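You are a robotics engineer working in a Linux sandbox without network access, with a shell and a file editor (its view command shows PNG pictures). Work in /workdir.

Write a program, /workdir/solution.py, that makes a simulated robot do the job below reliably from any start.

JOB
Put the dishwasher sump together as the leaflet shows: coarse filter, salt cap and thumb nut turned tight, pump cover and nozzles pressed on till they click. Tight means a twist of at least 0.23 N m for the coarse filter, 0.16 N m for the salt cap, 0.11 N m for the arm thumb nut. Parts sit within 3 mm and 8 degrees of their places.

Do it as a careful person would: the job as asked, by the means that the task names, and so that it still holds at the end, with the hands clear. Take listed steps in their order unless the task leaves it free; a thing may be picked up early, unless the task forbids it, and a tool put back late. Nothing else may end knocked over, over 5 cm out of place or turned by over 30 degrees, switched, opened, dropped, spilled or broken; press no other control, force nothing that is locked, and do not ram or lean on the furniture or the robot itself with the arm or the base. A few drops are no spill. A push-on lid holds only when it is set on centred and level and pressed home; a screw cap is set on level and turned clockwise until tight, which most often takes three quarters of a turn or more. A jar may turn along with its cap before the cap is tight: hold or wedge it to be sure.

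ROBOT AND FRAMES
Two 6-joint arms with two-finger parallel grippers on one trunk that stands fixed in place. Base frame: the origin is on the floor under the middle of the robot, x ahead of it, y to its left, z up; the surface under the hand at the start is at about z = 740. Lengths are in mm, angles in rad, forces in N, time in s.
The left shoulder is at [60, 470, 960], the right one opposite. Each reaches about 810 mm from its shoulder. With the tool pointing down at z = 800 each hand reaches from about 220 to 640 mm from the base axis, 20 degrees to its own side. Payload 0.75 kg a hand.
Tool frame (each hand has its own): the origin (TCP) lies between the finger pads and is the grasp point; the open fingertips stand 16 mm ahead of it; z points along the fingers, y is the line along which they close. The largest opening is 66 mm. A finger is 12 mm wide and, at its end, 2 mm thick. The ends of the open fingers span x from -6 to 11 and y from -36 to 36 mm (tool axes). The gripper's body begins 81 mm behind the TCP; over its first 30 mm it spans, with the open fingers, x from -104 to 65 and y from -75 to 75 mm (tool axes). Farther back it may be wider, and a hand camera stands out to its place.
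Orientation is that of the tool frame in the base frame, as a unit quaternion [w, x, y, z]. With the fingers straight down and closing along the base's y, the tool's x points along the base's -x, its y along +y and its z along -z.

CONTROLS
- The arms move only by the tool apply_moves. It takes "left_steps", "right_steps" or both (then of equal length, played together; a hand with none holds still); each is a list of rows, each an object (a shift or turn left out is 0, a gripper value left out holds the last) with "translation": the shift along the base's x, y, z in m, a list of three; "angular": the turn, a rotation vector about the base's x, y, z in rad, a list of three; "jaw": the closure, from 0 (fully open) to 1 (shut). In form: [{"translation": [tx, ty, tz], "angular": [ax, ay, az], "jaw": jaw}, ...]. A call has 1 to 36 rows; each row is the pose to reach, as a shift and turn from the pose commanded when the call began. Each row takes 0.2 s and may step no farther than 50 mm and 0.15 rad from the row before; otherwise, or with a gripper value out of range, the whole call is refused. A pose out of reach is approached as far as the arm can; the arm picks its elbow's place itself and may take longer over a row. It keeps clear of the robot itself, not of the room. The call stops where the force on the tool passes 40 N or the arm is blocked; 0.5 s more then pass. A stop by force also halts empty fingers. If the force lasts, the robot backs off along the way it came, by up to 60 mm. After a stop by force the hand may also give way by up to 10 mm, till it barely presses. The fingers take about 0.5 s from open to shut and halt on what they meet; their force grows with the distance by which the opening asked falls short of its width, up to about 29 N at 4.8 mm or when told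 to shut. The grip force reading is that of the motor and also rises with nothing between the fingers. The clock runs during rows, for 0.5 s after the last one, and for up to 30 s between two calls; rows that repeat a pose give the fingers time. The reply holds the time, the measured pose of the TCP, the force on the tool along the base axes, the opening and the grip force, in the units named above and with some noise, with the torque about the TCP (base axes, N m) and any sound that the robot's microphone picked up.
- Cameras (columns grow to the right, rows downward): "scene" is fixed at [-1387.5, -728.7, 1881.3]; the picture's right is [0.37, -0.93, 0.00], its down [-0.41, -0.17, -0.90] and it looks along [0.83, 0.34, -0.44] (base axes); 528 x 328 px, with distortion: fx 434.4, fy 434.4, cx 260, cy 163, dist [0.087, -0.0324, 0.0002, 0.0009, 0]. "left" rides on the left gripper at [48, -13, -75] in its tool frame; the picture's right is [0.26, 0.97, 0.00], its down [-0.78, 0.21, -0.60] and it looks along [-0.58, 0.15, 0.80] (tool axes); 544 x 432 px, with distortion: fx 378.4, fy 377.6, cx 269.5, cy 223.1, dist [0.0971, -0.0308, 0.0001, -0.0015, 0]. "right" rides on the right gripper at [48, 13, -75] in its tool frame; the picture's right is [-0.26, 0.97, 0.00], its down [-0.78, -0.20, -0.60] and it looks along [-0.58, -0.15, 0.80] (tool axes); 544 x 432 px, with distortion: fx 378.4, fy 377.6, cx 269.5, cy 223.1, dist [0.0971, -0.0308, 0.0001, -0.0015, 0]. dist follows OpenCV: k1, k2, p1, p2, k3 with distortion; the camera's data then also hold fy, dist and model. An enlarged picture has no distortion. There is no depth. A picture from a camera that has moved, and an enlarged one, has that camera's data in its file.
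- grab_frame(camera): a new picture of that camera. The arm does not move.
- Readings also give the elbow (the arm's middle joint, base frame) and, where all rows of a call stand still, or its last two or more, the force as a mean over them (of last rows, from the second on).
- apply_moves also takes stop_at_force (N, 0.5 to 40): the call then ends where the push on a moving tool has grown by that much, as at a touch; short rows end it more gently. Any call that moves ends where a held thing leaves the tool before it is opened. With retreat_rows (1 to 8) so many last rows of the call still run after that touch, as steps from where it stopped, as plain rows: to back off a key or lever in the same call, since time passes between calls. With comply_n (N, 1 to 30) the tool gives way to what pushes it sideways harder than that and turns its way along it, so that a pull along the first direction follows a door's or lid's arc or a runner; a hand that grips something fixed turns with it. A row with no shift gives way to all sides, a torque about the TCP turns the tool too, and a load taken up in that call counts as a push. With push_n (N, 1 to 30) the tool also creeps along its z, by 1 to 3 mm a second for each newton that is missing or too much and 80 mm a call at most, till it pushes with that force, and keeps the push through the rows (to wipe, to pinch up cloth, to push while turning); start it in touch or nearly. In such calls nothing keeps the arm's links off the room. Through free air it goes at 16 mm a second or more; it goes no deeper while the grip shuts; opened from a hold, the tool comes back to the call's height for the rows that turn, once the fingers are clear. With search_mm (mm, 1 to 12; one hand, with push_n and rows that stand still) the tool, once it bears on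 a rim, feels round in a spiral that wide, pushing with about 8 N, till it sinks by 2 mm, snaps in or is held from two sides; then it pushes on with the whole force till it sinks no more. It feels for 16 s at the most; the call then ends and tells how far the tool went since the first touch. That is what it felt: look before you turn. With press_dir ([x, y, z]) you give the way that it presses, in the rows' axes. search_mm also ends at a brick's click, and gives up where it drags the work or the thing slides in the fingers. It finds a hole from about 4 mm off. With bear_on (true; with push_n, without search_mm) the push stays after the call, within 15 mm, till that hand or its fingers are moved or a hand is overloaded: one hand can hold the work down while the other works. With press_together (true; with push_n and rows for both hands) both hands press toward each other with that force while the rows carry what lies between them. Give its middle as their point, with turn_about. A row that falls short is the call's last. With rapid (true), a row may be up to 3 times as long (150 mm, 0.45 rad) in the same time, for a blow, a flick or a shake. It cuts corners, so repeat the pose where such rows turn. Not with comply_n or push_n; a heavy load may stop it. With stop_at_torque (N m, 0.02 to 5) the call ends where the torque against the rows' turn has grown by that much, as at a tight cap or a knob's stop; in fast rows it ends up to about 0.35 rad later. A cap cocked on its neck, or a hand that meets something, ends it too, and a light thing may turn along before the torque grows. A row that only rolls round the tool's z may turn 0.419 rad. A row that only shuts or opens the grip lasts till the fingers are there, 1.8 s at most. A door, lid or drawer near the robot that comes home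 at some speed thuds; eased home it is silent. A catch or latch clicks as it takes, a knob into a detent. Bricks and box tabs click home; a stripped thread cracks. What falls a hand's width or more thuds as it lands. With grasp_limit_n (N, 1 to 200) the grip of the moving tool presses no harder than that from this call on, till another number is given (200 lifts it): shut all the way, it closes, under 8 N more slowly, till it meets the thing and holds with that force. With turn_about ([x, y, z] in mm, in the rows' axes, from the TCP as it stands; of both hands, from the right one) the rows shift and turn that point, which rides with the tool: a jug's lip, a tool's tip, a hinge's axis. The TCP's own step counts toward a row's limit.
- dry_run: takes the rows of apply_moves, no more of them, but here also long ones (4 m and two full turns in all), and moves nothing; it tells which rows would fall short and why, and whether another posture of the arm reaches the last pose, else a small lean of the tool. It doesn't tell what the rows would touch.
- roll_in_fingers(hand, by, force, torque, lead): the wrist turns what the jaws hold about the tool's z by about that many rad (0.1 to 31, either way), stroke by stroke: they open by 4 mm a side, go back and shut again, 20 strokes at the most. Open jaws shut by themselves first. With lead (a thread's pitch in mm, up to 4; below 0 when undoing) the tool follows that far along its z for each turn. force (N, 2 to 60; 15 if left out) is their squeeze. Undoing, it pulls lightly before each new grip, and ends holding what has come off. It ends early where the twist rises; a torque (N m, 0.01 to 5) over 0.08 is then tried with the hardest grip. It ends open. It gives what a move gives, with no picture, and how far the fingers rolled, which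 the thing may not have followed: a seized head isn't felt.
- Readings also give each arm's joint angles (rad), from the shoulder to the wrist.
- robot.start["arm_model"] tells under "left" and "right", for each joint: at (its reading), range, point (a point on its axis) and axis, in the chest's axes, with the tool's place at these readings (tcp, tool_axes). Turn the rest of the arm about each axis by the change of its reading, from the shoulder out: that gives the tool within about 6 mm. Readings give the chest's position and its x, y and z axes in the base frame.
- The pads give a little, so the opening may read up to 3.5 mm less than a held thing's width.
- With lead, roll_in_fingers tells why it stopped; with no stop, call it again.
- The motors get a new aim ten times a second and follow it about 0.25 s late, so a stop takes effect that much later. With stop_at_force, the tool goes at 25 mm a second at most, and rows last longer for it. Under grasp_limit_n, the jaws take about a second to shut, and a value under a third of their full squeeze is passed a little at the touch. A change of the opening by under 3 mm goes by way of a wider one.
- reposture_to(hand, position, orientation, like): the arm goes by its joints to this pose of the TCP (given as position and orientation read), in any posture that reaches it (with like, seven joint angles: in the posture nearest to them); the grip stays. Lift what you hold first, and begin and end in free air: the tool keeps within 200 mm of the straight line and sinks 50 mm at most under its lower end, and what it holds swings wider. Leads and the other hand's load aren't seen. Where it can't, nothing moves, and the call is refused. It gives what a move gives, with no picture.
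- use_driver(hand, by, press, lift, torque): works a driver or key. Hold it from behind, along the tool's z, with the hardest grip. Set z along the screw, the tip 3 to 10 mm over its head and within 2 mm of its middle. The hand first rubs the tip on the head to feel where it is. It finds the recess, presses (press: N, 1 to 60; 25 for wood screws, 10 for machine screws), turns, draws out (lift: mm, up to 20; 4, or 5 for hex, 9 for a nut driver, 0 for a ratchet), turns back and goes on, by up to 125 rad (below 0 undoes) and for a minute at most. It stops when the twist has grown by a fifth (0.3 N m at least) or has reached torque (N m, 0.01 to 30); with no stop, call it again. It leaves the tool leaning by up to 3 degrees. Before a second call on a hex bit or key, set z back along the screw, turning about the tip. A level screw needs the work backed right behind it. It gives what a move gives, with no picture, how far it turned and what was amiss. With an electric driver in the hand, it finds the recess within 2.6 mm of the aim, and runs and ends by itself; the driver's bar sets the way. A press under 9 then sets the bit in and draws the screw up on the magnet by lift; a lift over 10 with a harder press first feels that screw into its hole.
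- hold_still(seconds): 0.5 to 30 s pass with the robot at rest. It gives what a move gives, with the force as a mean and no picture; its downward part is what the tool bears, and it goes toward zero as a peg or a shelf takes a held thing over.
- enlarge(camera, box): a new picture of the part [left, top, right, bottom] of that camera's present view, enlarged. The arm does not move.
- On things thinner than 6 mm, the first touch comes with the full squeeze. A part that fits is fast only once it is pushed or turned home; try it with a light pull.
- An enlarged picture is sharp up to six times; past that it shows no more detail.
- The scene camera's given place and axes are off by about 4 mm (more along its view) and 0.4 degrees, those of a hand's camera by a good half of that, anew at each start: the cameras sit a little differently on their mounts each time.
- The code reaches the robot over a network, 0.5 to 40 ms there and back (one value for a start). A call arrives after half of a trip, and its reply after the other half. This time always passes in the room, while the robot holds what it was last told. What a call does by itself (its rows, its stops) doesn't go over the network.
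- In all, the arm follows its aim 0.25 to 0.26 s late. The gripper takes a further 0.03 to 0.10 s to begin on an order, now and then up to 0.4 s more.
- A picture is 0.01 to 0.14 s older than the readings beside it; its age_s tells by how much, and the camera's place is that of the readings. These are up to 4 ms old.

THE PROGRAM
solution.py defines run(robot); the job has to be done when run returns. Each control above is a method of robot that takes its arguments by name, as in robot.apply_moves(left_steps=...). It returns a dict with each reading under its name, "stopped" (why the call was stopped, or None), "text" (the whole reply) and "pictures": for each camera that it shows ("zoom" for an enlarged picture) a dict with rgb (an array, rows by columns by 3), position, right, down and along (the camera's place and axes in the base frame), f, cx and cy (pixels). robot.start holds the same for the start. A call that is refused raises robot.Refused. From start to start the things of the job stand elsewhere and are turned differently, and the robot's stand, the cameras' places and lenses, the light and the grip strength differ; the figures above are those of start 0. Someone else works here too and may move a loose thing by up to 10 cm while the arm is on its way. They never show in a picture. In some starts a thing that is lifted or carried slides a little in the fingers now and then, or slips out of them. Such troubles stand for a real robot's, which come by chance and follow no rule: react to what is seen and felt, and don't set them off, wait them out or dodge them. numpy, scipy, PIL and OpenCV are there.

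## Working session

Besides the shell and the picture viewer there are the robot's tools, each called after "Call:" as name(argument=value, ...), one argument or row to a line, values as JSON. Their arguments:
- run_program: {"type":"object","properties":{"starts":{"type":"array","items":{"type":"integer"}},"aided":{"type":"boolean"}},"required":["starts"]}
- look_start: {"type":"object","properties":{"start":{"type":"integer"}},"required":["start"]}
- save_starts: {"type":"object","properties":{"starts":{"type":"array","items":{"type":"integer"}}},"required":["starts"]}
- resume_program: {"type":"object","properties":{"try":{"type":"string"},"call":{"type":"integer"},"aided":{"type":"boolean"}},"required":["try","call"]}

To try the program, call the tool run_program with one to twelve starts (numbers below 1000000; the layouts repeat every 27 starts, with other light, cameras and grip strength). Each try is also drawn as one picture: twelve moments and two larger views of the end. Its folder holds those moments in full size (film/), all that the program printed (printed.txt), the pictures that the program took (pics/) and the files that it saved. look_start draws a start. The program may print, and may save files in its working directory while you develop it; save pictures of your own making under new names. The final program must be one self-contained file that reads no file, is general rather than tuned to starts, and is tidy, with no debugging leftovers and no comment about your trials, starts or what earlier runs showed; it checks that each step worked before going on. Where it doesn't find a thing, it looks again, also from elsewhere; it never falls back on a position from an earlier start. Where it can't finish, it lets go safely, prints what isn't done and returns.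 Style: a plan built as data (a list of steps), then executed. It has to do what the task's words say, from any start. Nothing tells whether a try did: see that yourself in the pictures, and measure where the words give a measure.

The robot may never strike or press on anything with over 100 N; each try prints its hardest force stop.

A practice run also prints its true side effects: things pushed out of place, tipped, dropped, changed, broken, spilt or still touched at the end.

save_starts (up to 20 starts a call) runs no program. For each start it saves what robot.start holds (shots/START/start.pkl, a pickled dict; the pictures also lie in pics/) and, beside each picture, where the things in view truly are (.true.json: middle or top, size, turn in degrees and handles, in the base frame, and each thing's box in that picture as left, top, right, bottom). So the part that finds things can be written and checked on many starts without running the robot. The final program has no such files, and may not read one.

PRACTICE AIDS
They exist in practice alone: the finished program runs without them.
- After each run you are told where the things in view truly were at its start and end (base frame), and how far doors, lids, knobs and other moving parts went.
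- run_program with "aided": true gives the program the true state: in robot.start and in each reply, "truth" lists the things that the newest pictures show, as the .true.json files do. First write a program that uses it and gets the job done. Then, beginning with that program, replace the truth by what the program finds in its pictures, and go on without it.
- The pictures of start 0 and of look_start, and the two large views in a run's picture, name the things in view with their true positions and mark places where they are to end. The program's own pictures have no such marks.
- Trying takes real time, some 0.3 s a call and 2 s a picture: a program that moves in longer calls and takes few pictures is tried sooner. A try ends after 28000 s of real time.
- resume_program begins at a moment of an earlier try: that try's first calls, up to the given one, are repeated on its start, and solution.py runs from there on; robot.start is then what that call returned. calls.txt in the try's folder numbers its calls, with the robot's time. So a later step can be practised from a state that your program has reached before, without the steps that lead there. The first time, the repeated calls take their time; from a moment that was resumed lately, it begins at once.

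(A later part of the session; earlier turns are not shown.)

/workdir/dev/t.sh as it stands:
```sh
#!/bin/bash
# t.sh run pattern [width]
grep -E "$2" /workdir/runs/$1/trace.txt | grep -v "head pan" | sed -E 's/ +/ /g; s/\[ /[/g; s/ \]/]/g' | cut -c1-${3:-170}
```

```bash
cd /workdir && cat src/l_find.py src/g_eyes.py
```

```text
# ---------------------------------------------------------------- finding things in pictures from above

@dataclass(frozen=True)
class Look:
    """How a thing shows from above."""

    colour: tuple
    period: float = 0.1         # the turn after which it looks the same
    heights: tuple = (0,)       # at which its foot may stand
    lowest: float = 0.0         # edges below this height are too faint to count

    def crests(self, shape):
        points, ways = shape.crests
        return points[points[:, 2] >= self.lowest], ways[points[:, 2] >= self.lowest]


LOOKS = {
    "sump": Look(GREY, 2 * math.pi),
    "spray arm": Look((198, 196, 193), math.pi),
    "flat screen": Look((148, 143, 133), 2 * math.pi),
    "seal": Look((67, 59, 50), heights=(9, 0)),
    "coarse filter": Look((65, 146, 146), math.pi),
    "salt cap": Look((98, 166, 99)),
    "fine filter": Look((247, 238, 228)),
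    "pump cover": Look((255, 248, 233)),
    "bearing ring": Look((223, 90, 83)),
    "blue nozzle": Look((86, 116, 176)),
    "orange nozzle": Look((236, 138, 63)),
    "thumb nut": Look((108, 107, 106)),
    "impeller": Look((245, 228, 187), lowest=20),
}

# Where the left camera stands, and the point of the table that it looks at. The right one mirrors it.
OUTLOOKS = [((330, 170, 1130), (500, 20)), ((290, 40, 1100), (340, 30)), ((370, 110, 1110), (280, 130)),
            ((320, 220, 1200), (385, 310)), ((260, 300, 1110), (340, 250)), ((390, 330, 1120), (270, 300)),
            ((320, 420, 1200), (385, 310)), ((320, 520, 1200), (385, 310)), ((330, 500, 1110), (330, 340)),
            ((440, 490, 1110), (480, 300)), ((560, 400, 1110), (620, 280)), ((420, 240, 1140), (520, 380)),
            ((560, 130, 1110), (640, 40)), ((480, 300, 1060), (560, 20))]


class View:
    """A picture of a hand, kept with the joints at which it was taken."""

    def __init__(self, hand, picture):
        self.hand, self.picture, self.joints, self.width = hand, picture, hand.joints, hand.width
        self.matrix = np.r_[np.c_[np.diag(picture.focal), picture.centre], [UP]]

    @cached_property
    def straight(self):
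        return cv2.undistort(self.picture.smooth(0.7), self.matrix, self.picture.lens).round().astype(np.uint8)

    @cached_property
    def clear(self):
        """Where the undistorted picture shows neither the fingers nor its border."""
        with self.recalled() as hand:
            clear = np.isinf(self.depths(Eyes.fingers(hand))) & self.straight.any(2)
        return cv2.erode(clear.astype(np.uint8), np.ones((11, 11)), borderValue=0)

    def depths(self, things, step=4):
        """The depth of these things (shape, pose in the camera) at each pixel of the undistorted picture."""
        width, height = self.picture.size
        pixels = np.mgrid[:height:step, :width:step][::-1].reshape(2, -1).T + (step - 1) / 2
        depth = cast_all(things, np.c_[(pixels - self.picture.centre) / self.picture.focal, np.ones(len(pixels))])[0]
        return cv2.resize(depth.reshape(-(-height // step), -1), (int(width), int(height)), interpolation=cv2.INTER_NEAREST)

    def blank(self, solids):
        """Leave these solids out of the view."""
        seen = inverse(self.camera())
        covered = np.isfinite(self.depths([(shape, seen @ frame) for shape, frame in solids]))
        self.clear = self.clear * (1 - cv2.dilate(covered.astype(np.uint8), np.ones((9, 9))))

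    def camera(self):
        return self.hand.arm.tool(self.joints + self.hand.errors) @ self.hand.camera.frame

    @contextmanager
    def recalled(self):
        """The hand, as it stood for this picture."""
        hand, now = self.hand, (self.hand.joints, self.hand.width)
        hand.joints, hand.width = self.joints, self.width
        yield hand
        hand.joints, hand.width = now

    def homography(self, height):
        """From the (column, row) of the map of the table, at a height over it, to the picture."""
        cells = np.array([[0, Room.CELL, Room.CORNER[0]], [Room.CELL, 0, Room.CORNER[1]], [0, 0, TABLE + height], [0, 0, 1]])
        return self.matrix @ inverse(self.camera())[:3] @ cells

    def plan(self, image, height):
        """An image as large as the picture, laid onto the level plane at a height over the table."""
        flags = cv2.INTER_LINEAR | cv2.WARP_INVERSE_MAP
        return cv2.warpPerspective(image.astype(np.float32), self.homography(height), Room.SIZE[::-1], flags=flags)


def colour_gap(seen, expected):
    """How far a colour is from the expected one, in spreads; brightness counts less than hue."""
    seen, expected = np.log(np.add(seen, 16)), np.log(np.add(expected, 16))
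    hue = expected - expected.mean()
    return math.hypot((seen - expected).mean() / 0.3, np.linalg.norm(seen - seen.mean() - hue) / (0.09 + 0.25 * np.linalg.norm(hue)))


def correlate(field, points, ways):
    """For each cell, how well the edges of a field suit these points round it, whose edges face these ways."""
    cells = np.round(points[:, :2] / Room.CELL).astype(int)
    reach, angles = int(abs(cells).max()), 2 * np.arctan2(ways[:, 1], ways[:, 0])
    kernel = np.zeros((2 * reach + 1, 2 * reach + 1, 2), np.float32)
    np.add.at(kernel, tuple(cells.T + reach), np.c_[np.cos(angles), np.sin(angles)])
    return cv2.matchTemplate(cv2.copyMakeBorder(field, *[reach] * 4, cv2.BORDER_CONSTANT), kernel, cv2.TM_CCORR)


class Chart:
    """The edges and colours that some views agree on, at each height over the table."""

    def __init__(self, views, blur=0.8, gains=None, doubt=0.5):
        self.views, self.blur, self.gains, self.doubt = views, blur, gains, doubt
        self.levels = {}

    def level(self, height):
        if height not in self.levels:
            self.levels[height] = [part.astype(np.float16) for part in self.layer(height)]
        edges, colours = self.levels[height]
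        return edges.astype(np.float32), colours

    def layer(self, height):
        """For each cell: how clearly an edge runs through it (cosine and sine of twice its normal), and the colour."""
        edges, colours = np.zeros((*Room.SIZE, 2), np.float32), np.zeros((*Room.SIZE, 3), np.float32)
        count = np.full((*Room.SIZE, 1), 0.01, np.float32)
        for view in self.views:
            flat, seen = view.plan(view.straight, height), view.plan(view.clear, height)
            dx, dy = (cv2.Sobel(flat, -1, *way, scale=1 / 8) for way in ((0, 1), (1, 0)))
            xx, yy, xy = (cv2.GaussianBlur(np.einsum("ijk,ijk->ij", *pair) * seen, (0, 0), self.blur)
                          for pair in ((dx, dx), (dy, dy), (dx, dy)))
            edges += np.dstack([xx - yy, 2 * xy]) * (seen / (xx + yy + 60 / self.blur))[..., None]
            colours += flat * seen[..., None] * (self.gains[view.hand] if self.gains else 1)
            count += seen[..., None]
        return edges / (count + self.doubt), colours / count

    def matches(self, name):
        """The poses at which a thing may stand, the likeliest first."""
        look, shape, found = LOOKS[name], SHAPES[name], []
        points, ways = look.crests(shape)
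        yaws = np.arange(0, look.period, 0.05 if shape.radius > 100 else 0.1)
        for height in look.heights:
            levels = np.round((points[:, 2] + height) / 3).astype(int) * 3
            bands = [(self.level(level), levels == level) for level in np.unique(levels)]
            best, turns = np.zeros((2, *Room.SIZE), np.float32)
            for yaw in yaws:
                score = sum(correlate(edges, carry(pose(yaw=yaw), points[here]), carry(pose(yaw=yaw), ways[here]))
                            for (edges, _), here in bands) / len(points)
                turns[score > best], best = yaw, np.maximum(best, score)
            for cell in np.argwhere((best == cv2.dilate(best, np.ones((7, 7)))) & (best > 0.08)):
                frame = pose((*(Room.CORNER + Room.CELL * cell), TABLE + height), yaw=turns[tuple(cell)])
                inner = np.array(Room.cells(carry(frame, points + 1.8 * ways)))
                seen = np.median(np.vstack([colours[tuple(inner[:, here])] for (_, colours), here in bands]).astype(float), 0)
                gap = colour_gap(seen, look.colour) if self.gains else 0
                found.append((best[tuple(cell)] * math.exp(-gap * gap / 5), frame))
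        found = [match for match in found if 225 < match[1][0, 3] < 830 and abs(match[1][1, 3]) < 490]
        return sorted(found, key=lambda match: -match[0])

    def rims(self):
        """The middle, radius and height of each level circle that is seen."""
        heights, radii = np.arange(0, 135, 3), np.arange(8, 33, 2)
        circle = np.array([heading(angle) for angle in np.radians(np.arange(0, 360, 3))])
        best, sizes = np.zeros((2, len(heights), *Room.SIZE), np.uint8)
        for k, height in enumerate(heights):
            edges = self.layer(height)[0]
            scores = np.array([correlate(edges, radius * circle, circle) for radius in radii]) / len(circle)
            best[k], sizes[k] = 250 * scores.max(0).clip(0, 1), radii[scores.argmax(0)]
        peaks = np.argwhere((best == maximum_filter(best, (7, 9, 9))) & (best > 130))
        return [(Room.CORNER + Room.CELL * np.array([i, j]), int(sizes[k, i, j]), heights[k]) for k, i, j in peaks]


class Finder:
    """Looks over the table, and finds the sump, the parts and what else stands there."""

    def __init__(self, cell, names):
        self.cell, self.eyes, self.gains, self.obstacles, self.field = cell, cell.eyes, {}, [], None
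        self.all = [Thing(cell.world, name, self.eyes.table, np.eye(4), np.zeros(6)) for name in names]
        self.rest = Thing(cell.world, "seal rest", self.eyes.table, np.eye(4), np.zeros(6))
        self.sump, = (thing for thing in self.all if thing.name == "sump")

    def survey(self):
        """Look over the whole table. Until its other things are known, the hands keep high over all of it."""
        self.cell.fixed[:] = TABLE + 125
        for hand in self.cell.hands:
            self.eyes.sight_fingers(hand, hand.whole)
        views = self.overview()
        self.calibrate(views)
        self.balance(views)
        self.find_all(Chart(views, gains=self.gains))
        for view in views:
            view.blank(self.cell.solids())
        self.obstacles = Chart(views, doubt=1.2).rims()
        points = np.vstack([carry(frame, shape.skeleton)[:, :2] for shape, frame in self.cell.solids()])
        self.field = points.min(0) - (0, 15), points.max(0) + 15
        trace("obstacles", found=self.obstacles)
        self.map_obstacles()

    def overview(self, near=None, count=None):
        """Pictures from all outlooks, or from so many that look nearest to a place."""
        stands = [(hand, np.multiply(eye, (1, side, 1)), np.multiply((*target, TABLE), (1, side, 1)))
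                  for hand, side in zip(self.cell.hands, (1, -1)) for eye, target in OUTLOOKS]
        order, views = range(len(stands)), []
        if count:
            order = sorted(sorted(order, key=lambda k: math.dist(stands[k][2][:2], near[:2]))[:count])
        for hand, eye, target in (stands[k] for k in order):
            self.cell.travel(hand, self.cell.overlook(hand, eye, target), 2)
            views.append(View(hand, hand.look()))
            trace("view", view=views[-1])
        return views

    def map_obstacles(self, kept=np.zeros((0, 3))):
        """Put a post over each rim that is no part of the job. Only the field that the job's things stood in counts
        as free table, but for some points that are kept clear."""
        places = np.moveaxis(np.indices(Room.SIZE), 0, -1) * Room.CELL + Room.CORNER
        self.cell.fixed[:] = TABLE - ((places > self.field[0]) & (places < self.field[1])).all(2)
        self.cell.fixed[Room.cells(kept)] = TABLE
        for middle, radius, height in self.obstacles:
            inside = np.linalg.norm(places - middle, axis=2) < max(radius + 5, 24)
            self.cell.fixed[inside] = np.maximum(self.cell.fixed[inside], TABLE + max(height + 6, 40))

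    def stand(self, thing, frame, spread):
        """Count a thing as standing on the table at this pose."""
        thing.put(self.eyes.table, inverse(self.eyes.table.frame) @ frame, [spread, spread, 0.05, 0.001, 0.001, spread / 75])
        self.eyes.forget(thing)
        self.eyes.things.append(thing)

    def find_all(self, chart):
        for thing in self.all:
            if thing not in self.eyes.things:
                self.find(thing, chart, 5, 0.5)

    def find(self, thing, chart, tries, enough):
        """Look from near by at the likeliest places of a thing, and take the best. Tell whether it was seen there."""
        others = [other for other in self.eyes.things if other.parent is self.eyes.table and other is not self.rest]
        taken = Room(np.zeros(Room.SIZE, np.float32), [(other.shape, other.pose()) for other in others]).grown[0] > 0
        free = ((score, frame) for score, frame in chart.matches(thing.name)
                if taken[Room.cells(carry(frame, 0.6 * thing.shape.crests[0]))].mean() < 0.3)
        best, lead = None, 0
        for score, frame in itertools.islice(free, tries):
            if enough > 0.62 or score < 0.7 * lead:
                break
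            share, view = self.examine(thing, frame)
            if share > enough:
                best, enough, lead = (frame, view), share, max(lead, score)
        if best is None:
            return False
        frame, view = best
        self.stand(thing, frame, 3)
        with view.recalled() as hand:
            self.eyes.sight(hand, view.picture, thing)
            if frame[2, 3] > TABLE + 5:
                self.stand(self.rest, shifted(thing.pose(), (TABLE - frame[2, 3]) * UP), 1)
                self.eyes.sight_spun(hand, view.picture, self.rest)
        return True

    def examine(self, thing, frame):
        """The share of a thing's edges seen at a pose (none if the colour there is wrong), and the view."""
        self.stand(thing, frame, 3)
        hand = self.cell.nearest(thing)
        self.cell.view(hand, thing)
        picture = self.eyes.zoom(hand, thing)
        fit = self.eyes.measure(hand, picture, thing)
        self.eyes.forget(thing)
        points, ways = LOOKS[thing.name].crests(thing.shape)
        colour = np.median(picture.sample(picture.project(carry(fit.frame, points + 1.8 * ways))), 0) * self.gains[hand]
        trace("candidate", thing=thing, at=frame[:3, 3], share=fit.share, colour=colour, gap=colour_gap(colour, LOOKS[thing.name].colour))
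        return fit.share * (colour_gap(colour, LOOKS[thing.name].colour) < 3 and fit.count >= 12), View(hand, picture)

    def seek(self, thing, near=None):
        """Look anew for a missing thing: first round the place where it was, then everywhere."""
        if thing in self.eyes.things and (thing is self.sump or thing.parent is not self.eyes.table):
            hand = self.cell.nearest(thing)
            if self.cell.inspect(hand, self.sump, 3 * NUDGED) and (thing is self.sump or self.cell.inspect(hand, thing, NUDGED)):
                return
        self.eyes.forget(thing)
        self.cell.fixed[:] = TABLE + 125
        for count, tries, enough in ((7, 3, 0.55), (None, 6, 0.48))[near is None:]:
            if self.find(thing, Chart(self.overview(near, count), gains=self.gains), tries, enough):
                self.obstacles = [rim for rim in self.obstacles if math.dist(rim[0], thing.pose()[:2, 3]) > 12]
                return self.map_obstacles()
        raise Trouble(f"the {thing.name} is not to be found")

    def anchor(self, view):
        """Search one view for the sump, and take it in. Tell whether it was there."""
        shape, seen = self.sump.shape, inverse(view.camera())
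        for _, frame in Chart([view], 2).matches("sump")[:2]:
            doubt = covariance([3, 3, 9, 0.05, 0.05, 0.05], pose(shape.middle))
            with view.recalled() as hand:
                fit = fit_shape(view.picture, shape, seen @ frame, doubt, self.eyes.fingers(hand))
                trace("anchor", share=fit.share, count=fit.count)
                if fit.share > 0.62 and fit.count > 150:
                    if self.sump not in self.eyes.things:
                        self.stand(self.sump, frame, 40)
                    self.eyes.accept(hand, view.picture, self.sump, fit, np.zeros(6))
                    return True
        return False

    def calibrate(self, views):
        """The sump, seen from many sides, tells how far each arm's joints are off."""
        views = list(views)
        for hand in self.cell.hands:
            first = next((view for view in views if view.hand is hand and self.anchor(view)), None)
            if first is None:
                raise Trouble(f"the {hand.side} hand doesn't see the sump")
            views.remove(first)
        for least in (300, 200, 120, 60):
            for view in list(views):
                with view.recalled() as hand:
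                    fit = self.eyes.measure(hand, view.picture, self.sump)
                    if fit.count > least and fit.share > 0.62:
                        self.eyes.accept(hand, view.picture, self.sump, fit, np.zeros(6))
                        views.remove(view)
        trace("calibrated", left=len(views))

    def balance(self, views):
        """The grey of the sump tells how each camera renders colours."""
        top = self.sump.shape.relief
        deck = Room.cells(carry(self.sump.pose(), top[abs(top[:, 2] - DECK) < 0.1]))
        for hand in self.cell.hands:
            colours = Chart([view for view in views if view.hand is hand]).layer(DECK)[1][deck]
            self.gains[hand] = np.float32(GREY / np.median(colours[colours.min(1) > 0], 0))

# ---------------------------------------------------------------- measuring things in the hands' pictures

TABLE = 740.0
NUDGED = np.array([2.5, 2.5, 0, 0, 0, 0.03])                # how far a thing on the table may have moved unseen
SLID = np.array([1.5, 1.5, 1.5, 0.05, 0.05, 0.05])          # the same for one in the fingers, or just let go of
SPUN = np.array([0.2, 0.2, 0.1, 0.005, 0.005, 0.08])        # and for the spray arm on its spindle
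DIPPED = np.array([0.5, 0.5, 0.5, 0.02, 0.02, 0.03])        # and for that arm while a nozzle bears on it
EXACT = np.array([0.2, 0.2, 0.3, 0.003, 0.003, 0.02])


class Trouble(Exception):
    """Something did not work."""


class Lost(Trouble):
    """A thing is not where it was thought to be."""

    def __init__(self, thing):
        super().__init__(f"the {thing.name} is not where it was")
        self.thing = thing


class Eyes:
    """Keeps the things seen so far and measures them anew."""

    def __init__(self, world):
        self.world, self.things = world, []
        self.table = Thing(world, "table", None, pose((0, 0, TABLE)), [0, 0, 0.5, 0, 0, 0])

    def named(self, name):
        return [thing for thing in self.things if thing.name == name]

    def forget(self, thing):
        self.things = [other for other in self.things if other is not thing]

    @staticmethod
    def fingers(hand):
        """The shapes of a hand's own fingers, with their poses in its camera."""
        return [(shape(hand.width), inverse(hand.camera.frame)) for shape in (finger_shape, knuckle_shape)]

    def scenery(self, hand, shape, frame, but=None):
        """The fingers and the things that may hide a shape or lie behind it, with their poses in the camera."""
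        found, view = self.fingers(hand), inverse(hand.camera.pose())
        middle = carry(frame, shape.middle)
        for thing in self.things:
            there = view @ thing.pose()
            centres = np.array([middle, carry(there, thing.shape.middle)])
            sizes = np.arcsin(np.minimum(np.array([shape.radius, thing.shape.radius]) / np.linalg.norm(centres, axis=1), 1))
            if thing is not but and math.acos(min(1.0, unit(centres[0]) @ unit(centres[1]))) < sizes.sum():
                found.append((thing.shape, there))
        return found

    @staticmethod
    def floor(picture, shape, frame):
        """The covariance of a fit's twists that no number of edges takes away, since the shapes are not exact."""
        middle = carry(frame, shape.middle)
        distance = np.linalg.norm(middle)
        blur = 0.04 + 0.2 * distance / picture.focal[0]
        way = frame[:3, :3].T @ middle / distance
        floor = np.diag(np.square([blur] * 3 + [2 * blur / shape.radius + 0.012 * (shape.radius < 70)] * 3))
        floor[:3, :3] += np.outer(way, way) * (2 * blur * distance / shape.radius) ** 2
        return adjoint(pose(shape.middle)) @ floor @ adjoint(pose(shape.middle)).T

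    def measure(self, hand, picture, thing, slack=np.zeros(6)):
        """Fit a thing in a picture. It may have moved by the slack (six twists) since it was last known."""
        frame, slopes = self.world.between(hand.camera, thing)
        doubt = slopes @ self.world.doubt @ slopes.T + np.diag(np.square(slack)) + self.floor(picture, thing.shape, frame)
        return fit_shape(picture, thing.shape, frame, doubt, self.scenery(hand, thing.shape, frame, thing))

    def accept(self, hand, picture, thing, fit, slack):
        """Take a fit in. The thing counts as moved where the fit is not to be explained otherwise."""
        soften = np.linalg.inv(np.eye(6) + fit.weight @ self.floor(picture, thing.shape, fit.frame))
        weight, pull = soften @ fit.weight, soften @ fit.pull
        expected, slopes = self.world.between(hand.camera, thing)
        doubt, urge = slopes @ self.world.doubt @ slopes.T, weight @ twist_of(inverse(expected) @ fit.frame) + pull
        still, moved = (urge @ spread @ np.linalg.solve(np.eye(6) + weight @ spread, urge)
                        for spread in (doubt, doubt + np.diag(np.square(slack))))
        thing.loosen(np.multiply(slack, 1 if moved - still > 10 else 0.03))
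        self.world.learn(hand.camera, thing, fit.frame, weight, pull)
        return moved - still

    def sight(self, hand, picture, thing, slack=np.zeros(6), enough=0.42):
        """Measure a thing and take that in, if enough of its edges are there. Tell whether they are;
        None if too little of it is in view to tell."""
        fit = self.measure(hand, picture, thing, slack)
        seen = fit.share >= enough and fit.count >= 12
        surprise = self.accept(hand, picture, thing, fit, slack) if seen else 0
        trace("sight", hand=hand, picture=picture, thing=thing, fit=fit, seen=seen, surprise=surprise)
        return seen or (None if fit.count < max(40, 0.8 * thing.shape.radius) else False)

    def sight_mount(self, hand, picture, base):
        """Measure what a part goes on, and what that sits on in turn. Tell whether it is seen."""
        if base.parent is self.table:
            return self.sight(hand, picture, base, NUDGED)
        self.sight(hand, picture, base.parent, NUDGED)
        return self.sight(hand, picture, base, SPUN, 0.6) or self.sight_spun(hand, picture, base)

    def sight_turned(self, hand, picture, thing, pivot, angles, slack):
        """Measure a thing that may have turned by any of these angles about the z axis of a pivot in its parent."""
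        start, options = thing.frame, []
        for angle in sorted(np.radians(angles), key=abs):
            thing.frame = pivot @ pose(yaw=angle) @ inverse(pivot) @ start
            fit = self.measure(hand, picture, thing, slack)
            options.append((fit.share - 0.02 * abs(angle) - 3 / (fit.count + 1), thing.frame))
            if options[-1][0] > 0.7:
                break
        merit, frame = max(options, key=lambda option: option[0])
        thing.frame = start
        if merit < 0.48:
            return False
        thing.put(thing.parent, frame, slack)
        return self.sight(hand, picture, thing)

    def sight_spun(self, hand, picture, thing):
        return self.sight_turned(hand, picture, thing, thing.frame, range(-90, 90, 9), SPUN)

    def peg_offset(self, hand, arm, seat):
        """How far the held nozzle is from a seat on the spray arm, which spins and dips under it, and what share
        of the arm's edges bear that out."""
        picture, level = hand.look(), arm.frame
        x, y, _ = (inverse(arm.pose()) @ hand.held.pose())[:3, 3]
        arm.frame = level @ pose(yaw=math.atan(y / x)) @ pose(axes=turn((0, math.copysign(0.055, x), 0)))
        fit = self.measure(hand, picture, arm, DIPPED)
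        arm.frame = level
        trace("sight", hand=hand, picture=picture, thing=arm, fit=fit, seen=None, surprise=0)
        return (inverse(hand.camera.frame @ fit.frame) @ hand.held.frame)[:3, 3] - seat, fit.share

    def zoom(self, hand, thing, margin=1.5):
        """An enlarged picture of a thing, or the whole view if its middle is not in it."""
        whole = hand.whole
        middle = carry(inverse(hand.camera.pose()) @ thing.pose(), thing.shape.middle)
        if middle[2] < 20 or not whole.holds(whole.project(middle)):
            return hand.look()
        half = np.clip(margin * thing.shape.radius * whole.focal[0] / middle[2], 45, whole.size[1] / 2) * whole.size / whole.size[1]
        centre = np.clip(whole.project(middle), half, whole.size - half)
        return hand.look([int(round(value)) for value in (*(centre - half), *(centre + half))])

    def sight_fingers(self, hand, picture):
        """The dark fingers against what lies behind them tell how the camera sits on its mount."""
        shape, knuckles = finger_shape(hand.width), knuckle_shape(hand.width)
        prior, slopes = self.world.between(hand.camera, hand)
        frame, stiffness = prior, np.linalg.inv(slopes @ self.world.doubt @ slopes.T)
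        for reach in (22, 14, 8, 5, 3):
            outline = Outline(picture, shape, frame, [(knuckles, frame)])
            outline.select(~outline.known)
            inside = cast_all([(shape, frame)], picture.rays(outline.pixels() + outline.normals))[2] >= 0
            outline.change, outline.known = np.where(inside[:, None], -1.0, 1.0) * np.ones(3), np.ones(len(inside), bool)
            fit = outline.adjust(reach, prior, stiffness)
            frame = fit.frame
        trace("fingers", hand=hand, picture=picture, fit=fit)
        if fit.share > 0.5:
            soften = np.linalg.inv(np.eye(6) + fit.weight @ np.diag(np.square([0.2, 0.15, 0.3, 0.003, 0.003, 0.003])))
            self.world.learn(hand.camera, hand, fit.frame, soften @ fit.weight, soften @ fit.pull)
        return fit.share > 0.5
```

```bash
cd /workdir && dev/t.sh 039_start320 "flat screen|TROUBLE|step|prospect" 200 | head -60; echo; dev/t.sh 039_start317 "TROUBLE|prospect|route|room|way" 230 | head -24
```

```text
[67] candidate thing flat screen at [570. 262. 740.] share 0.87 colour [154.1 150.8 145.32] gap 0.35
[67] sight left flat screen True 0.87 422 f 487 sur 0 [571.69 261.43 0.2 0.02 -0.01 -76.19]
[97] prospect now 0.00 gain 8 shift None hindering []
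[157] KEEP flat screen
[157] route flat screen left merit -8.82 tilt,way,yaw [24. 69.95 0.] [] 
[159] sight left flat screen True 0.91 359 f 428 sur 32 [569.04 263.98 0.19 0.04 -0.01 -76.11]
[161] sight left flat screen True 0.77 286 f 378 sur 9 [569.82 263.75 0.14 0.01 0.01 -76.31]
[165] shut hand left thing flat screen width 33.50 expected 32.80 miss [-0.1 0. 0.08]
[167] sight left flat screen True 0.68 453 f 378 sur 4 [48.11 -5.4 4.91 90.67 -130.16 -18.88]
[167] held thing flat screen change [0.66 -0.22 -0.61 0.36 0.21 0.39]
[169] TROUBLE what the flat screen is not where it was
[191] candidate thing flat screen at [590. 392. 740.] share 0.25 colour [112.51 132.51 113.84] gap 1.27
[193] candidate thing flat screen at [590. 412. 740.] share 0.22 colour [108.51 126.64 109.71] gap 1.27
[195] candidate thing flat screen at [714. 30. 740.] share 0.35 colour [145.3 142.3 132.14] gap 0.09
[255] candidate thing flat screen at [520. -432. 740.] share 0.46 colour [214.65 211.44 200.02] gap 1.21
[257] candidate thing flat screen at [524. -446. 740.] share 0.47 colour [213.64 204.27 185.23] gap 1.10
[260] candidate thing flat screen at [572. 372. 740.] share 0.33 colour [114.29 135.83 116.14] gap 1.30
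[262] candidate thing flat screen at [590. 364. 740.] share 0.21 colour [116.34 138.45 118.06] gap 1.29
[264] candidate thing flat screen at [590. 380. 740.] share 0.26 colour [109.35 129.71 111.8] gap 1.34
[267] candidate thing flat screen at [540. -428. 740.] share 0.45 colour [114.22 158.16 118.93] gap 2.15
[267] TROUBLE what the flat screen is not to be found
[287] candidate thing flat screen at [590. 392. 740.] share 0.30 colour [108.09 127.09 109.47] gap 1.31
[289] candidate thing flat screen at [590. 412. 740.] share 0.22 colour [103.53 120.31 104.65] gap 1.32
[291] candidate thing flat screen at [714. 32. 740.] share 0.33 colour [145.8 144.13 137.18] gap 0.27
[351] candidate thing flat screen at [520. -432. 740.] share 0.45 colour [204.03 201.51 190.67] gap 1.06
[353] candidate thing flat screen at [524. -446. 740.] share 0.52 colour [185.77 177.77 160.71] gap 0.69
[356] candidate thing flat screen at [570. 372. 740.] share 0.34 colour [104.5 124.4 106.1] gap 1.41
[358] candidate thing flat screen at [588. 364. 740.] share 0.23 colour [119.61 142.03 120.97] gap 1.26
[360] candidate thing flat screen at [590. 380. 740.] share 0.28 colour [115.71 137.29 117.94] gap 1.28
[362] candidate thing flat screen at [590. 392. 740.] share 0.24 colour [102.5 120.91 103.49] gap 1.40
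[362] sight right flat screen True 0.52 481 f 485 sur 0 [524.33 -444.32 2.09 0.02 0. 179.49]
[362] route flat screen right merit -126.04 tilt,way,yaw [3. 180. 0.] [[400.0, 30.0, -150.0]] 
[362] TROUBLE what no hand can bring the flat screen to its place
[362] route flat screen right merit -126.04 tilt,way,yaw [3. 180. 0.] [[400.0, 30.0, -150.0]] 
[362] TROUBLE what no hand can bring the flat screen to its place
[362] route flat screen right merit -126.04 tilt,way,yaw [3. 180. 0.] [[400.0, 30.0, -150.0]] 
[362] TROUBLE what no hand can bring the flat screen to its place
[362] route flat screen right merit -126.04 tilt,way,yaw [3. 180. 0.] [[400.0, 30.0, -150.0]] 
[362] TROUBLE what no hand can bring the flat screen to its place

[100] prospect now -165.46 gain 139.04 shift [-61.44 43.02 0.] hindering ['flat screen', 'blue nozzle']
[100] route flat screen left merit -inf tilt,way,yaw [0. 0. 0.] [] 
[100] TROUBLE what no hand can bring the flat screen to its place
[100] prospect now -165.46 gain 139.04 shift [-61.44 43.02 0.] hindering ['flat screen', 'blue nozzle']
[100] route flat screen left merit -inf tilt,way,yaw [0. 0. 0.] [] 
[100] TROUBLE what no hand can bring the flat screen to its place
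[100] prospect now -165.46 gain 139.04 shift [-61.44 43.02 0.] hindering ['flat screen', 'blue nozzle']
[100] route flat screen left merit -inf tilt,way,yaw [0. 0. 0.] [] 
[100] TROUBLE what no hand can bring the flat screen to its place
[100] route seal left merit -36.26 tilt,way,yaw [51. 50. 0.] [] 
[131] room thing impeller other coarse filter now -105.06
[131] route coarse filter right merit -33.86 tilt,way,yaw [24. -120. 160.] [[505.0, -75.0, 0.0]] 
[134] TROUBLE what the coarse filter is not where it was
[150] room thing impeller other coarse filter now -95.00
[150] route coarse filter right merit -32.13 tilt,way,yaw [27. -70. 110.] [[505.0, -75.0, 0.0]] 
[170] route impeller right merit -48.92 tilt,way,yaw [57. -30. 190.] [] 
[199] route flat screen left merit -inf tilt,way,yaw [0. 0. 0.] [] 
[199] TROUBLE what no hand can bring the flat screen to its place
[199] route flat screen left merit -inf tilt,way,yaw [0. 0. 0.] [] 
[199] TROUBLE what no hand can bring the flat screen to its place
[199] route flat screen left merit -inf tilt,way,yaw [0. 0. 0.] [] 
[199] TROUBLE what no hand can bring the flat screen to its place
[199] route flat screen left merit -inf tilt,way,yaw [0. 0. 0.] [] 
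[199] TROUBLE what no hand can bring the flat screen to its place
```

```bash
cd /workdir && ls runs/039_start320 | head; cat runs/039_start320/printed.txt | tail -8 | cut -c1-300; sed -n '160,172p' runs/039_start320/calls.txt | cut -c1-260; dev/t.sh 039_start320 "^\[16[5-9]\]" 200; cat dev/dbg.py
```

```text
calls.txt
film
film.png
log.pkl
pics
printed.txt
shots.bin
solution.py
state_127.pkl
state_157.pkl
Not done: flat screen, pump cover, fine filter, salt cap, bearing ring, coarse filter, spray arm, thumb nut, blue nozzle, blue nozzle, orange nozzle, orange nozzle (no hand can bring the flat screen to its place).
calls 364 min 25 cpu 224 MB 261 troubles ['the flat screen is not where it was', 'the flat screen is not to be found', 'no hand can bring the flat screen to its place', 'no hand can bring the flat screen to its place', 'no hand can bring the flat screen to its place', 'no hand can bring the flat scr
160 330.4 s apply_moves
161 330.4 s grab_frame
162 332.0 s apply_moves
163 333.4 s apply_moves
164 334.5 s apply_moves
165 336.0 s apply_moves
166 337.8 s apply_moves
167 337.8 s grab_frame
168 342.3 s apply_moves
169 343.1 s reposture_to
170 344.0 s apply_moves
171 345.3 s apply_moves
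172 347.0 s apply_moves
[165] shut hand left thing flat screen width 33.50 expected 32.80 miss [-0.1 0. 0.08]
[167] sight left flat screen True 0.68 453 f 378 sur 4 [48.11 -5.4 4.91 90.67 -130.16 -18.88]
[167] held thing flat screen change [0.66 -0.22 -0.61 0.36 0.21 0.39]
[168] STOPPED stopped in row 12 (left hand): the held thing left the tool; the commanded pose is now the measured one
[169] travel left 829.82 miss [-1.35 0.21 -1.02]
[169] TROUBLE what the flat screen is not where it was

import pickle, time as _time
_T0 = _time.time(); _PICS = []
def _draw(pic, things, scale=1.5):
    im = cv2.resize(pic.raw[:, :, ::-1], None, fx=scale, fy=scale, interpolation=cv2.INTER_CUBIC)
    for k, (sh, fr) in enumerate(things):
        o = Outline(pic, sh, fr, [t for j, t in enumerate(things) if j != k], spacing=4)
        if len(o.points):
            for u in (o.pixels() + .5) * scale - .5: cv2.circle(im, tuple(np.round(u * 8).astype(int)), 5, (0, 0, 255) if k else (255, 0, 255), -1, cv2.LINE_AA, 3)
    return im
_LOG = []
def say(*a):
    line = ' '.join(np.array2string(x, precision=2, suppress_small=True, max_line_width=300) if isinstance(x, np.ndarray) else f'{x:.2f}' if isinstance(x, float) else str(x) for x in a)
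    _LOG.append(f'[{len(_REC.log) - 1}] ' + line)
def deg(t): return np.asarray(t) * [1, 1, 1, 57.3, 57.3, 57.3]
def trace(tag, **k):
    if tag == 'sight':
        fit, hand, thing = k['fit'], k['hand'], k['thing']
        say('sight', hand.side, thing.name, k['seen'], fit.share, fit.count, 'f', int(k['picture'].focal[0]), 'sur', int(k['surprise']), deg(twist_of(thing.frame)))
        _REC.log[-1][2].setdefault('fits', []).append((thing.name, fit.frame, inverse(hand.camera.frame), hand.width))
    elif tag == 'truth':
        for t in _REC.log[-1][2].get('truth', []):
            if TRUE_NAMES.get(t['name'], t['name']) in (k['thing'].name, 'sump', 'spray arm'): say('truth', t['name'], t['centre'], t['foot_top_z'], t['yaw'], t['tilt'])
    elif 'leg' in k: l = k['leg']; say(tag, k['thing'].name, l.hand.side, 'merit', l.merit, 'tilt,way,yaw', np.degrees([l.tilt, l.way, l.yaw]), [np.r_[s[:2, 3], np.degrees(yaw_of(s))].round().tolist() for s in l.spots], 'spare' * (l.grip.cost > 0))
    elif tag == 'step': keep((k['job'], k['k']), PLAN[k['k']].part)
    elif tag == 'view': v = k['view']; _REC.log[-1][2]['survey'] = (v.hand.side, v.joints, v.width)
    elif tag == 'obstacles': say(tag, [(*np.round(m).astype(int).tolist(), int(r), int(h)) for m, r, h in k['found']])
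    elif tag == 'fingers': say('fingers', k['hand'].side, k['fit'].share)
    elif tag == 'travel': say('travel', k['hand'].side, k['level'], 'miss', k['hand'].pose()[:3, 3] - k['tool'][:3, 3])
    else: say(tag, *[y for n, x in k.items() for y in (n, x.side if isinstance(x, Hand) else x.name if isinstance(x, Thing) else x)])
class Recorder:
    def __init__(s, robot):
        global _REC
        s._r, s.start, s.Refused, s.log = robot, robot.start, robot.Refused, [('start', {}, robot.start)]; _REC = s
    def __getattr__(s, name):
        if name.startswith('__'): raise AttributeError(name)
        def call(**kw):
            if len(s.log) > 1900 or _time.time() - _T0 > 5400: raise SystemError('LIMIT')
            out = getattr(s._r, name)(**kw); kept = dict(out); kept['pictures'] = {}
            for cam, p in out.get('pictures', {}).items():
                q = kept['pictures'][cam] = dict(p); data = cv2.imencode('.png', np.asarray(q.pop('rgb')))[1].tobytes()
                with open('shots.bin', 'ab') as f: q['at'] = (f.tell(), len(data)); f.write(data)
            s.log.append((name, kw, kept))
            if 'left_width' in out:
                for line in out['text'].split('\n'):
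                    if not line.startswith(('time', 'left_', 'right_', 'left joints', 'right joints', 'chest', 'head pan', 'stops so', 'stopped in', 'heard: snap')): say('TEXT', line)
            if out.get('stopped'): say('STOPPED', out['stopped'])
            return out
        return call
    def save(s):
        pickle.dump(s.log, open('log.pkl', 'wb')); open('trace.txt', 'w').write('\n'.join(_LOG) + '\n')
TRUE_NAMES = {'dishwasher sump': 'sump', 'sump seal': 'seal', 'pump impeller': 'impeller', 'arm thumb nut': 'thumb nut'}
def from_truth(cell, truth):
    for t in truth:
        name = TRUE_NAMES.get(t['name'], t['name']); c = np.array([*t['centre'][:2], t['foot_top_z'][0] - 740])
        if name in SHAPES:
            if not any(x.name == name and ('nozzle' not in name or math.dist(x.frame[:3, 3], c) < 20) for x in cell.eyes.things):
                cell.eyes.things.append(Thing(cell.world, name, cell.eyes.table, pose(c, yaw=math.radians(t['yaw'])), [4, 4, 0.05, 0.001, 0.001, 0.03]))
        else:
            g = np.mgrid[-.5:.5:60j, -.5:.5:60j, :1].reshape(3, -1).T * t['size']; p = carry(pose(c, yaw=math.radians(t['yaw'])), g)
            np.maximum.at(cell.fixed, Room.cells(p), np.float32(t['foot_top_z'][1]))

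class _P(pickle.Pickler):
    def persistent_id(s, o):
        if isinstance(o, Recorder): return 'robot'
        if isinstance(o, type) and o.__module__ == Cell.__module__: return o.__name__
class _U(pickle.Unpickler):
    def persistent_load(s, k): return _REC if k == 'robot' else globals()[k]
def keep(obj, tag=''):
    n = len(_REC.log) - 1; say('KEEP', tag)
    with open(f'state_{n}.pkl', 'wb') as f: _P(f, 2).dump(obj)
def resume(run, n):
    import glob
    init, Lost.__init__ = Lost.__init__, lambda s, t: None
    out = _U(open(glob.glob(f'/workdir/runs/{run}*/state_{n}.pkl')[0], 'rb')).load(); Lost.__init__ = init
    return out
```

```bash
cd /workdir && cat dev/vv.py dev/st.py dev/dry.py; cat src/d_parts.py
```

```text
# vv.py run:idx,idx run:idx ... [-n] [-sX] [-cN]
exec(open('/workdir/dev/lib.py').read())
a=sys.argv[1:];sc=float(([x[2:] for x in a if x.startswith('-s')]+[1])[0]);cols=int(([x[2:] for x in a if x.startswith('-c')]+[3])[0]);ims=[]
for spec in a:
    if spec[0]=='-':continue
    run,idx=spec.split(':');L=load('/workdir/runs/'+run)
    for i in map(int,idx.split(',')):
        o=L[i][2];d=list(o['pictures'].values())[0];p=Picture(d);im=cv2.resize(np.ascontiguousarray(np.asarray(d['rgb'])[:,:,::-1]),None,fx=sc,fy=sc,interpolation=cv2.INTER_CUBIC if sc>=1 else cv2.INTER_AREA)
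        if '-n' not in a:
            for name,F,own,w in o.get('fits',[]): im=draw(p,[(SHAPES[name],F)],[(finger_shape(w),own),(knuckle_shape(w),own)],scale=sc,img=im)
        cv2.putText(im,f'{run[-2:]}:{i}',(4,16),0,.55,(0,255,255),2);ims.append(im)
tile(ims,min(cols,len(ims)))
exec(open('/workdir/dev/lib.py').read())
class Rob:
    class Refused(Exception):pass
class _U(pickle.Unpickler):
    def persistent_load(s,k): return Rob() if k=='robot' else globals()[k]
Lost.__init__=lambda s,t:None
def deg(t): return np.asarray(t)*[1,1,1,57.3,57.3,57.3]
def state(run,n=None):
    fs=sorted(glob.glob(f'/workdir/runs/{run}/state_*.pkl'),key=lambda f:int(f.split('_')[-1][:-4]))
    f=[f for f in fs if n is None or int(f.split('_')[-1][:-4])<=n][-1]
    return _U(open(f,'rb')).load()
def at(job,L,i):
    (cam,d),=L[i][2]['pictures'].items();side=L[i][1]['camera'];hand=[h for h in job.cell.hands if h.side==side][0]
    p=Picture(d);hand.joints=hand.arm.solve(p.read@inverse(hand.mount));hand.width=[o[side+'_width'] for _,_,o in L[:i+1] if side+'_width' in o][-1]
    return hand,p
def show(job,hand,p,thing,frame=None,scale=1.5):
    fr=job.cell.world.between(hand.camera,thing)[0] if frame is None else frame
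    return draw(p,[(thing.shape,fr)],job.eyes.scenery(hand,thing.shape,fr,thing),scale=scale)
exec(open('/workdir/dev/off.py').read().split('def best_pick')[0])
Fake.Refused=type('R',(Exception,),{})
OBS=pickle.load(open('/workdir/dev/obs.pkl','rb'))
def setup(n,dx=0,dy=0):
    job=Job(Fake(n));from_truth(job.cell,truth(n));f=job.finder
    for t in job.eyes.things:t.frame=shifted(t.frame,np.array([dx,dy,0.]))
    for t in job.eyes.named('seal'):f.stand(f.rest,shifted(t.pose(),-9*UP),1)
    f.obstacles=[(np.array([x+dx,y+dy]),r,h) for x,y,r,h in OBS[n%27]]
    points=np.vstack([carry(frame, shape.skeleton)[:, :2] for shape, frame in job.cell.solids()]);f.field=points.min(0)-(0,15),points.max(0)+15
    f.map_obstacles();return job
def dry(a):
    n,dx,dy=(*map(int,a.split(',')),0,0)[:3]
    out=[];t0=time.process_time()
    def trace_(tag,**k):
        if tag=='prospect':out.append(f"P{k['now']:.0f}+{k['gain']:.0f}{'' if k['shift'] is None else k['shift'][:2].round()}{k['hindering'] or ''}")
        if tag=='route' and (k['leg'].merit<-24 or k['leg'].spots):out.append(f"{k['thing'].name[:3]}{k['leg'].merit:.0f}{'>'*len(k['leg'].spots)}{'*' if k['leg'].grip.cost else ''}")
        if tag=='way':out.append(f"WAY({k['hindering']}{k['merit']:.0f})")
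        if tag=='room':out.append(f"ROOM({k['thing'].name[:3]}:{k['other'].name[:3]})")
        if tag=='TROUBLE':out.append('!!'+k['what'][-160:])
    globals()['trace']=trace_
    job=setup(n,dx,dy);S=job.skills;table=job.eyes.table
    def take(thing,leg):S.thing=thing
    def set_down(hand,spot):S.thing.frame=inverse(table.frame)@spot
    def drag(thing,leg,shift):thing.frame=shifted(thing.frame,shift);out.append(f'drag{leg.merit:.0f}')
    S.take,S.set_down,S.drag=take,set_down,drag
    job.attempt(job.draw_near,tries=1);out.append(f'{time.process_time()-t0:.0f}s');job.fetch();out.append('|')
    for step in PLAN:
        base,=job.eyes.named(step.base)
        try:thing,yaw=job.bring(step,base)
        except Exception as e:out.append('FAIL '+str(e));break
        thing.put(base,pose(step.seat,yaw=yaw),EXACT);job.fitted[step]=thing
        if step.twist:
            l=job.router(step.grip,thing).best_stroke(thing.pose())
            if l is None or l.yaw>-1.2:out.append(f"STROKE({step.part[:4]}{l and round(l.yaw,1)})")
    return f"{a} {time.process_time()-t0:.0f}s "+' '.join(out)
if __name__=='__main__':
    from multiprocessing import Pool
    with Pool(os.cpu_count()) as p:
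        for l in p.imap(dry,sys.argv[1:],1):print(l,flush=True)

# ---------------------------------------------------------------- the things of the job (mm, from their feet)

DECK, GREY = 46.0, (160, 160, 160)
FILTER_NECK, SALT_NECK, PUMP_WELL, SPINDLE, PIN = (-68, -8), (86, -32), (10, -44), (10, 34), (-96, 44)
INNER_PEG, OUTER_PEG, BLADE = 60.0, 106.0, 12.5


def sump_shape():
    grey, holes = GREY, [(*FILTER_NECK, 23.2), (*SALT_NECK, 19.8)]
    shape = Shape().prism(rounded(240, 150, 10.2), 41.2, DECK, grey, holes)
    shape.prism(rounded(228.6, 138.8, 2), 3.6, 41.2, np.multiply(grey, 0.75), holes)
    shape.lathe([(26, DECK), (26, 56.5), (23.2, 56.5, 1.08), (23.2, 7, 0.55), (0, 7, 0.35)], grey, FILTER_NECK)
    shape.lathe([(23.8, DECK), (23.8, 61.7), (19.8, 61.7, 1.08), (19.8, 35, 0.55), (0, 35, 0.4)], grey, SALT_NECK)
    shape.lathe([(21.5, DECK), (21.5, 55.8, 0.55), (19.3, 55.8, 0.72), (19.3, DECK + 0.1, 0.35),
                 (2, DECK + 0.1, 0.8), (2, 61.4, 0.7), (0, 61.4, 1.3)], grey, PUMP_WELL)
    shape.lathe([(17.9, DECK), (13.4, 55, 0.88), (13.4, 84, 0.88), (6.9, 84, 1), (6.9, 116.3, 0.85), (0, 116.3, 1.05)],
                grey, SPINDLE)
    shape.lathe([(2.7, DECK), (2.7, 56.8), (0, 56.8, 1.1)], grey, PIN)
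    for y in (-60, 60):
        shape.prism(rounded(76, 4.4, 0, (-68, y)), DECK, 50.2, grey)
    return shape


def rest_shape():
    wood = (205, 160, 100)
    shape = Shape().prism(rounded(34, 66), 0, 3, np.multiply(wood, 0.85))
    for x in (-14.1, 14.1):
        shape.prism(rounded(5.8, 66, 0, (x, 0)), 3, 9, wood)
    return shape


def screen_shape():
    mesh, holes = (135, 135, 130), [(0, -8, 26.8), (-28, 44, 3.9)]
    shape = Shape().prism(rounded(84, 128, 8), 0, 2.2, mesh, holes)
    for x, y, radius in holes:
        shape.lathe([(radius, 2.2), (radius, 0)], mesh, (x, y))
    return shape.prism(rounded(32, 8, 0, (10, 42)), 2.2, 20, (70, 72, 75))


def spray_arm_shape():
    grey, chamfer = (198, 196, 193), 1.8
    shape = Shape().lathe([(18.7, 0), (18.7, 11.8, 0.85), (17.9, 12.6, 0.95), (7.4, 12.6, 0.95), (7.4, 0, 0.5)], grey)
    outline = np.array([(12, 12.4), (45.1, 15.5), (116.5, 10.8), (121.5, 5.5)])
    inset = outline - chamfer * np.array([(0, 1), (0, 1), (0.5, 1), (1, 0.5)])
    layers = ((0, inset), (chamfer, outline), (BLADE - chamfer, outline), (BLADE, inset))
    for side in (-1, 1):
        corners = [(side * x, edge * y, z) for z, layer in layers for x, y in layer for edge in (-1, 1)]
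        shape.block(corners, np.multiply(grey, 0.95), shading=0)
        for peg in (INNER_PEG, OUTER_PEG):
            shape.lathe([(3.95, BLADE), (3.95, 18.2, 1), (3.15, 19, 1), (0, 19, 1)], (80, 82, 88), (side * peg, 0))
    return shape


def round_shape(colour, *profile):
    return Shape().lathe(profile, colour)


def nozzle_shape(colour, height):
    return round_shape(colour, (8, 0), (8, height - 4, 0.75), (4.5, height, 0.9), (1.55, height, 1), (0, height, 0.25))


def finger_shape(opening):
    shape = Shape()
    for side in (-1, 1):
        tip = [(x, side * (opening / 2 + y), 15.65) for x in (-1.64, 8.39) for y in (0, 1.8)]
        root = [(x, side * (opening / 2 + y), -42) for x in (-21.7, 19.95) for y in (5.5, 27.1)]
        shape.block(tip + root, (45, 45, 45))
    return shape


def knuckle_shape(opening):
    shape, profile = Shape(), ((17, -36), (26, -46), (28, -56), (22, -72), (-30, -72), (-30, -45))
    for side in (-1, 1):
        shape.block([(x, side * (opening / 2 + y), z) for x, z in profile for y in (6, 27)], (45, 45, 45))
    return shape


SHAPES = {
    "sump": sump_shape(),
    "seal rest": rest_shape(),
    "seal": round_shape((40, 40, 38), *[(28.4 + round(2 * math.sin(k * math.pi / 4), 6),
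                                         2 - round(2 * math.cos(k * math.pi / 4), 6), 1) for k in range(9)]),
    "impeller": round_shape((215, 200, 155), (17, 0), (17, 1.7, 0.8), (16.1, 2.55, 1), (6.5, 2.55, 0.8), (6.5, 25.4, 0.8),
                            (5.9, 26, 0.85), (2.85, 26, 0.85), (2.85, 1, 0.4)),
    "flat screen": screen_shape(),
    "pump cover": round_shape((228, 226, 218), (25.4, 0), (25.4, 28.9, 0.82), (24, 30.3, 0.92), (8.5, 30.3, 1),
                              (8.5, 32, 0.9), (0, 32, 1)),
    "fine filter": round_shape((225, 225, 215), (22.8, 0), (22.8, 58, 0.9), (19.8, 58, 1), (19.8, 2, 0.6), (0, 2, 0.3)),
    "salt cap": round_shape((80, 165, 80), (28.2, 0), (28.2, 17.5, 0.7), (27, 19, 0.8), (0, 19, 1)),
    "bearing ring": round_shape((200, 60, 50), (13.8, 0), (13.8, 9, 0.7), (7.4, 9, 1), (7.4, 0, 0.5)),
    "coarse filter": round_shape((40, 135, 130), (18.5, 0), (18.5, 45.3, 0.6), (25.6, 45.3, 0.6), (25.6, 51.2, 0.8),
                                 (16, 51.2, 1), (16, 2, 0.5)).prism(rounded(44, 8), 51.2, 65, (40, 135, 130)),
    "spray arm": spray_arm_shape(),
    "thumb nut": round_shape((95, 96, 98), (14.8, 0), (14.8, 15, 0.55), (13.1, 17, 0.7), (0, 17, 1)),
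    "blue nozzle": nozzle_shape((55, 100, 190), 15),
    "orange nozzle": nozzle_shape((250, 140, 50), 19),
}
```

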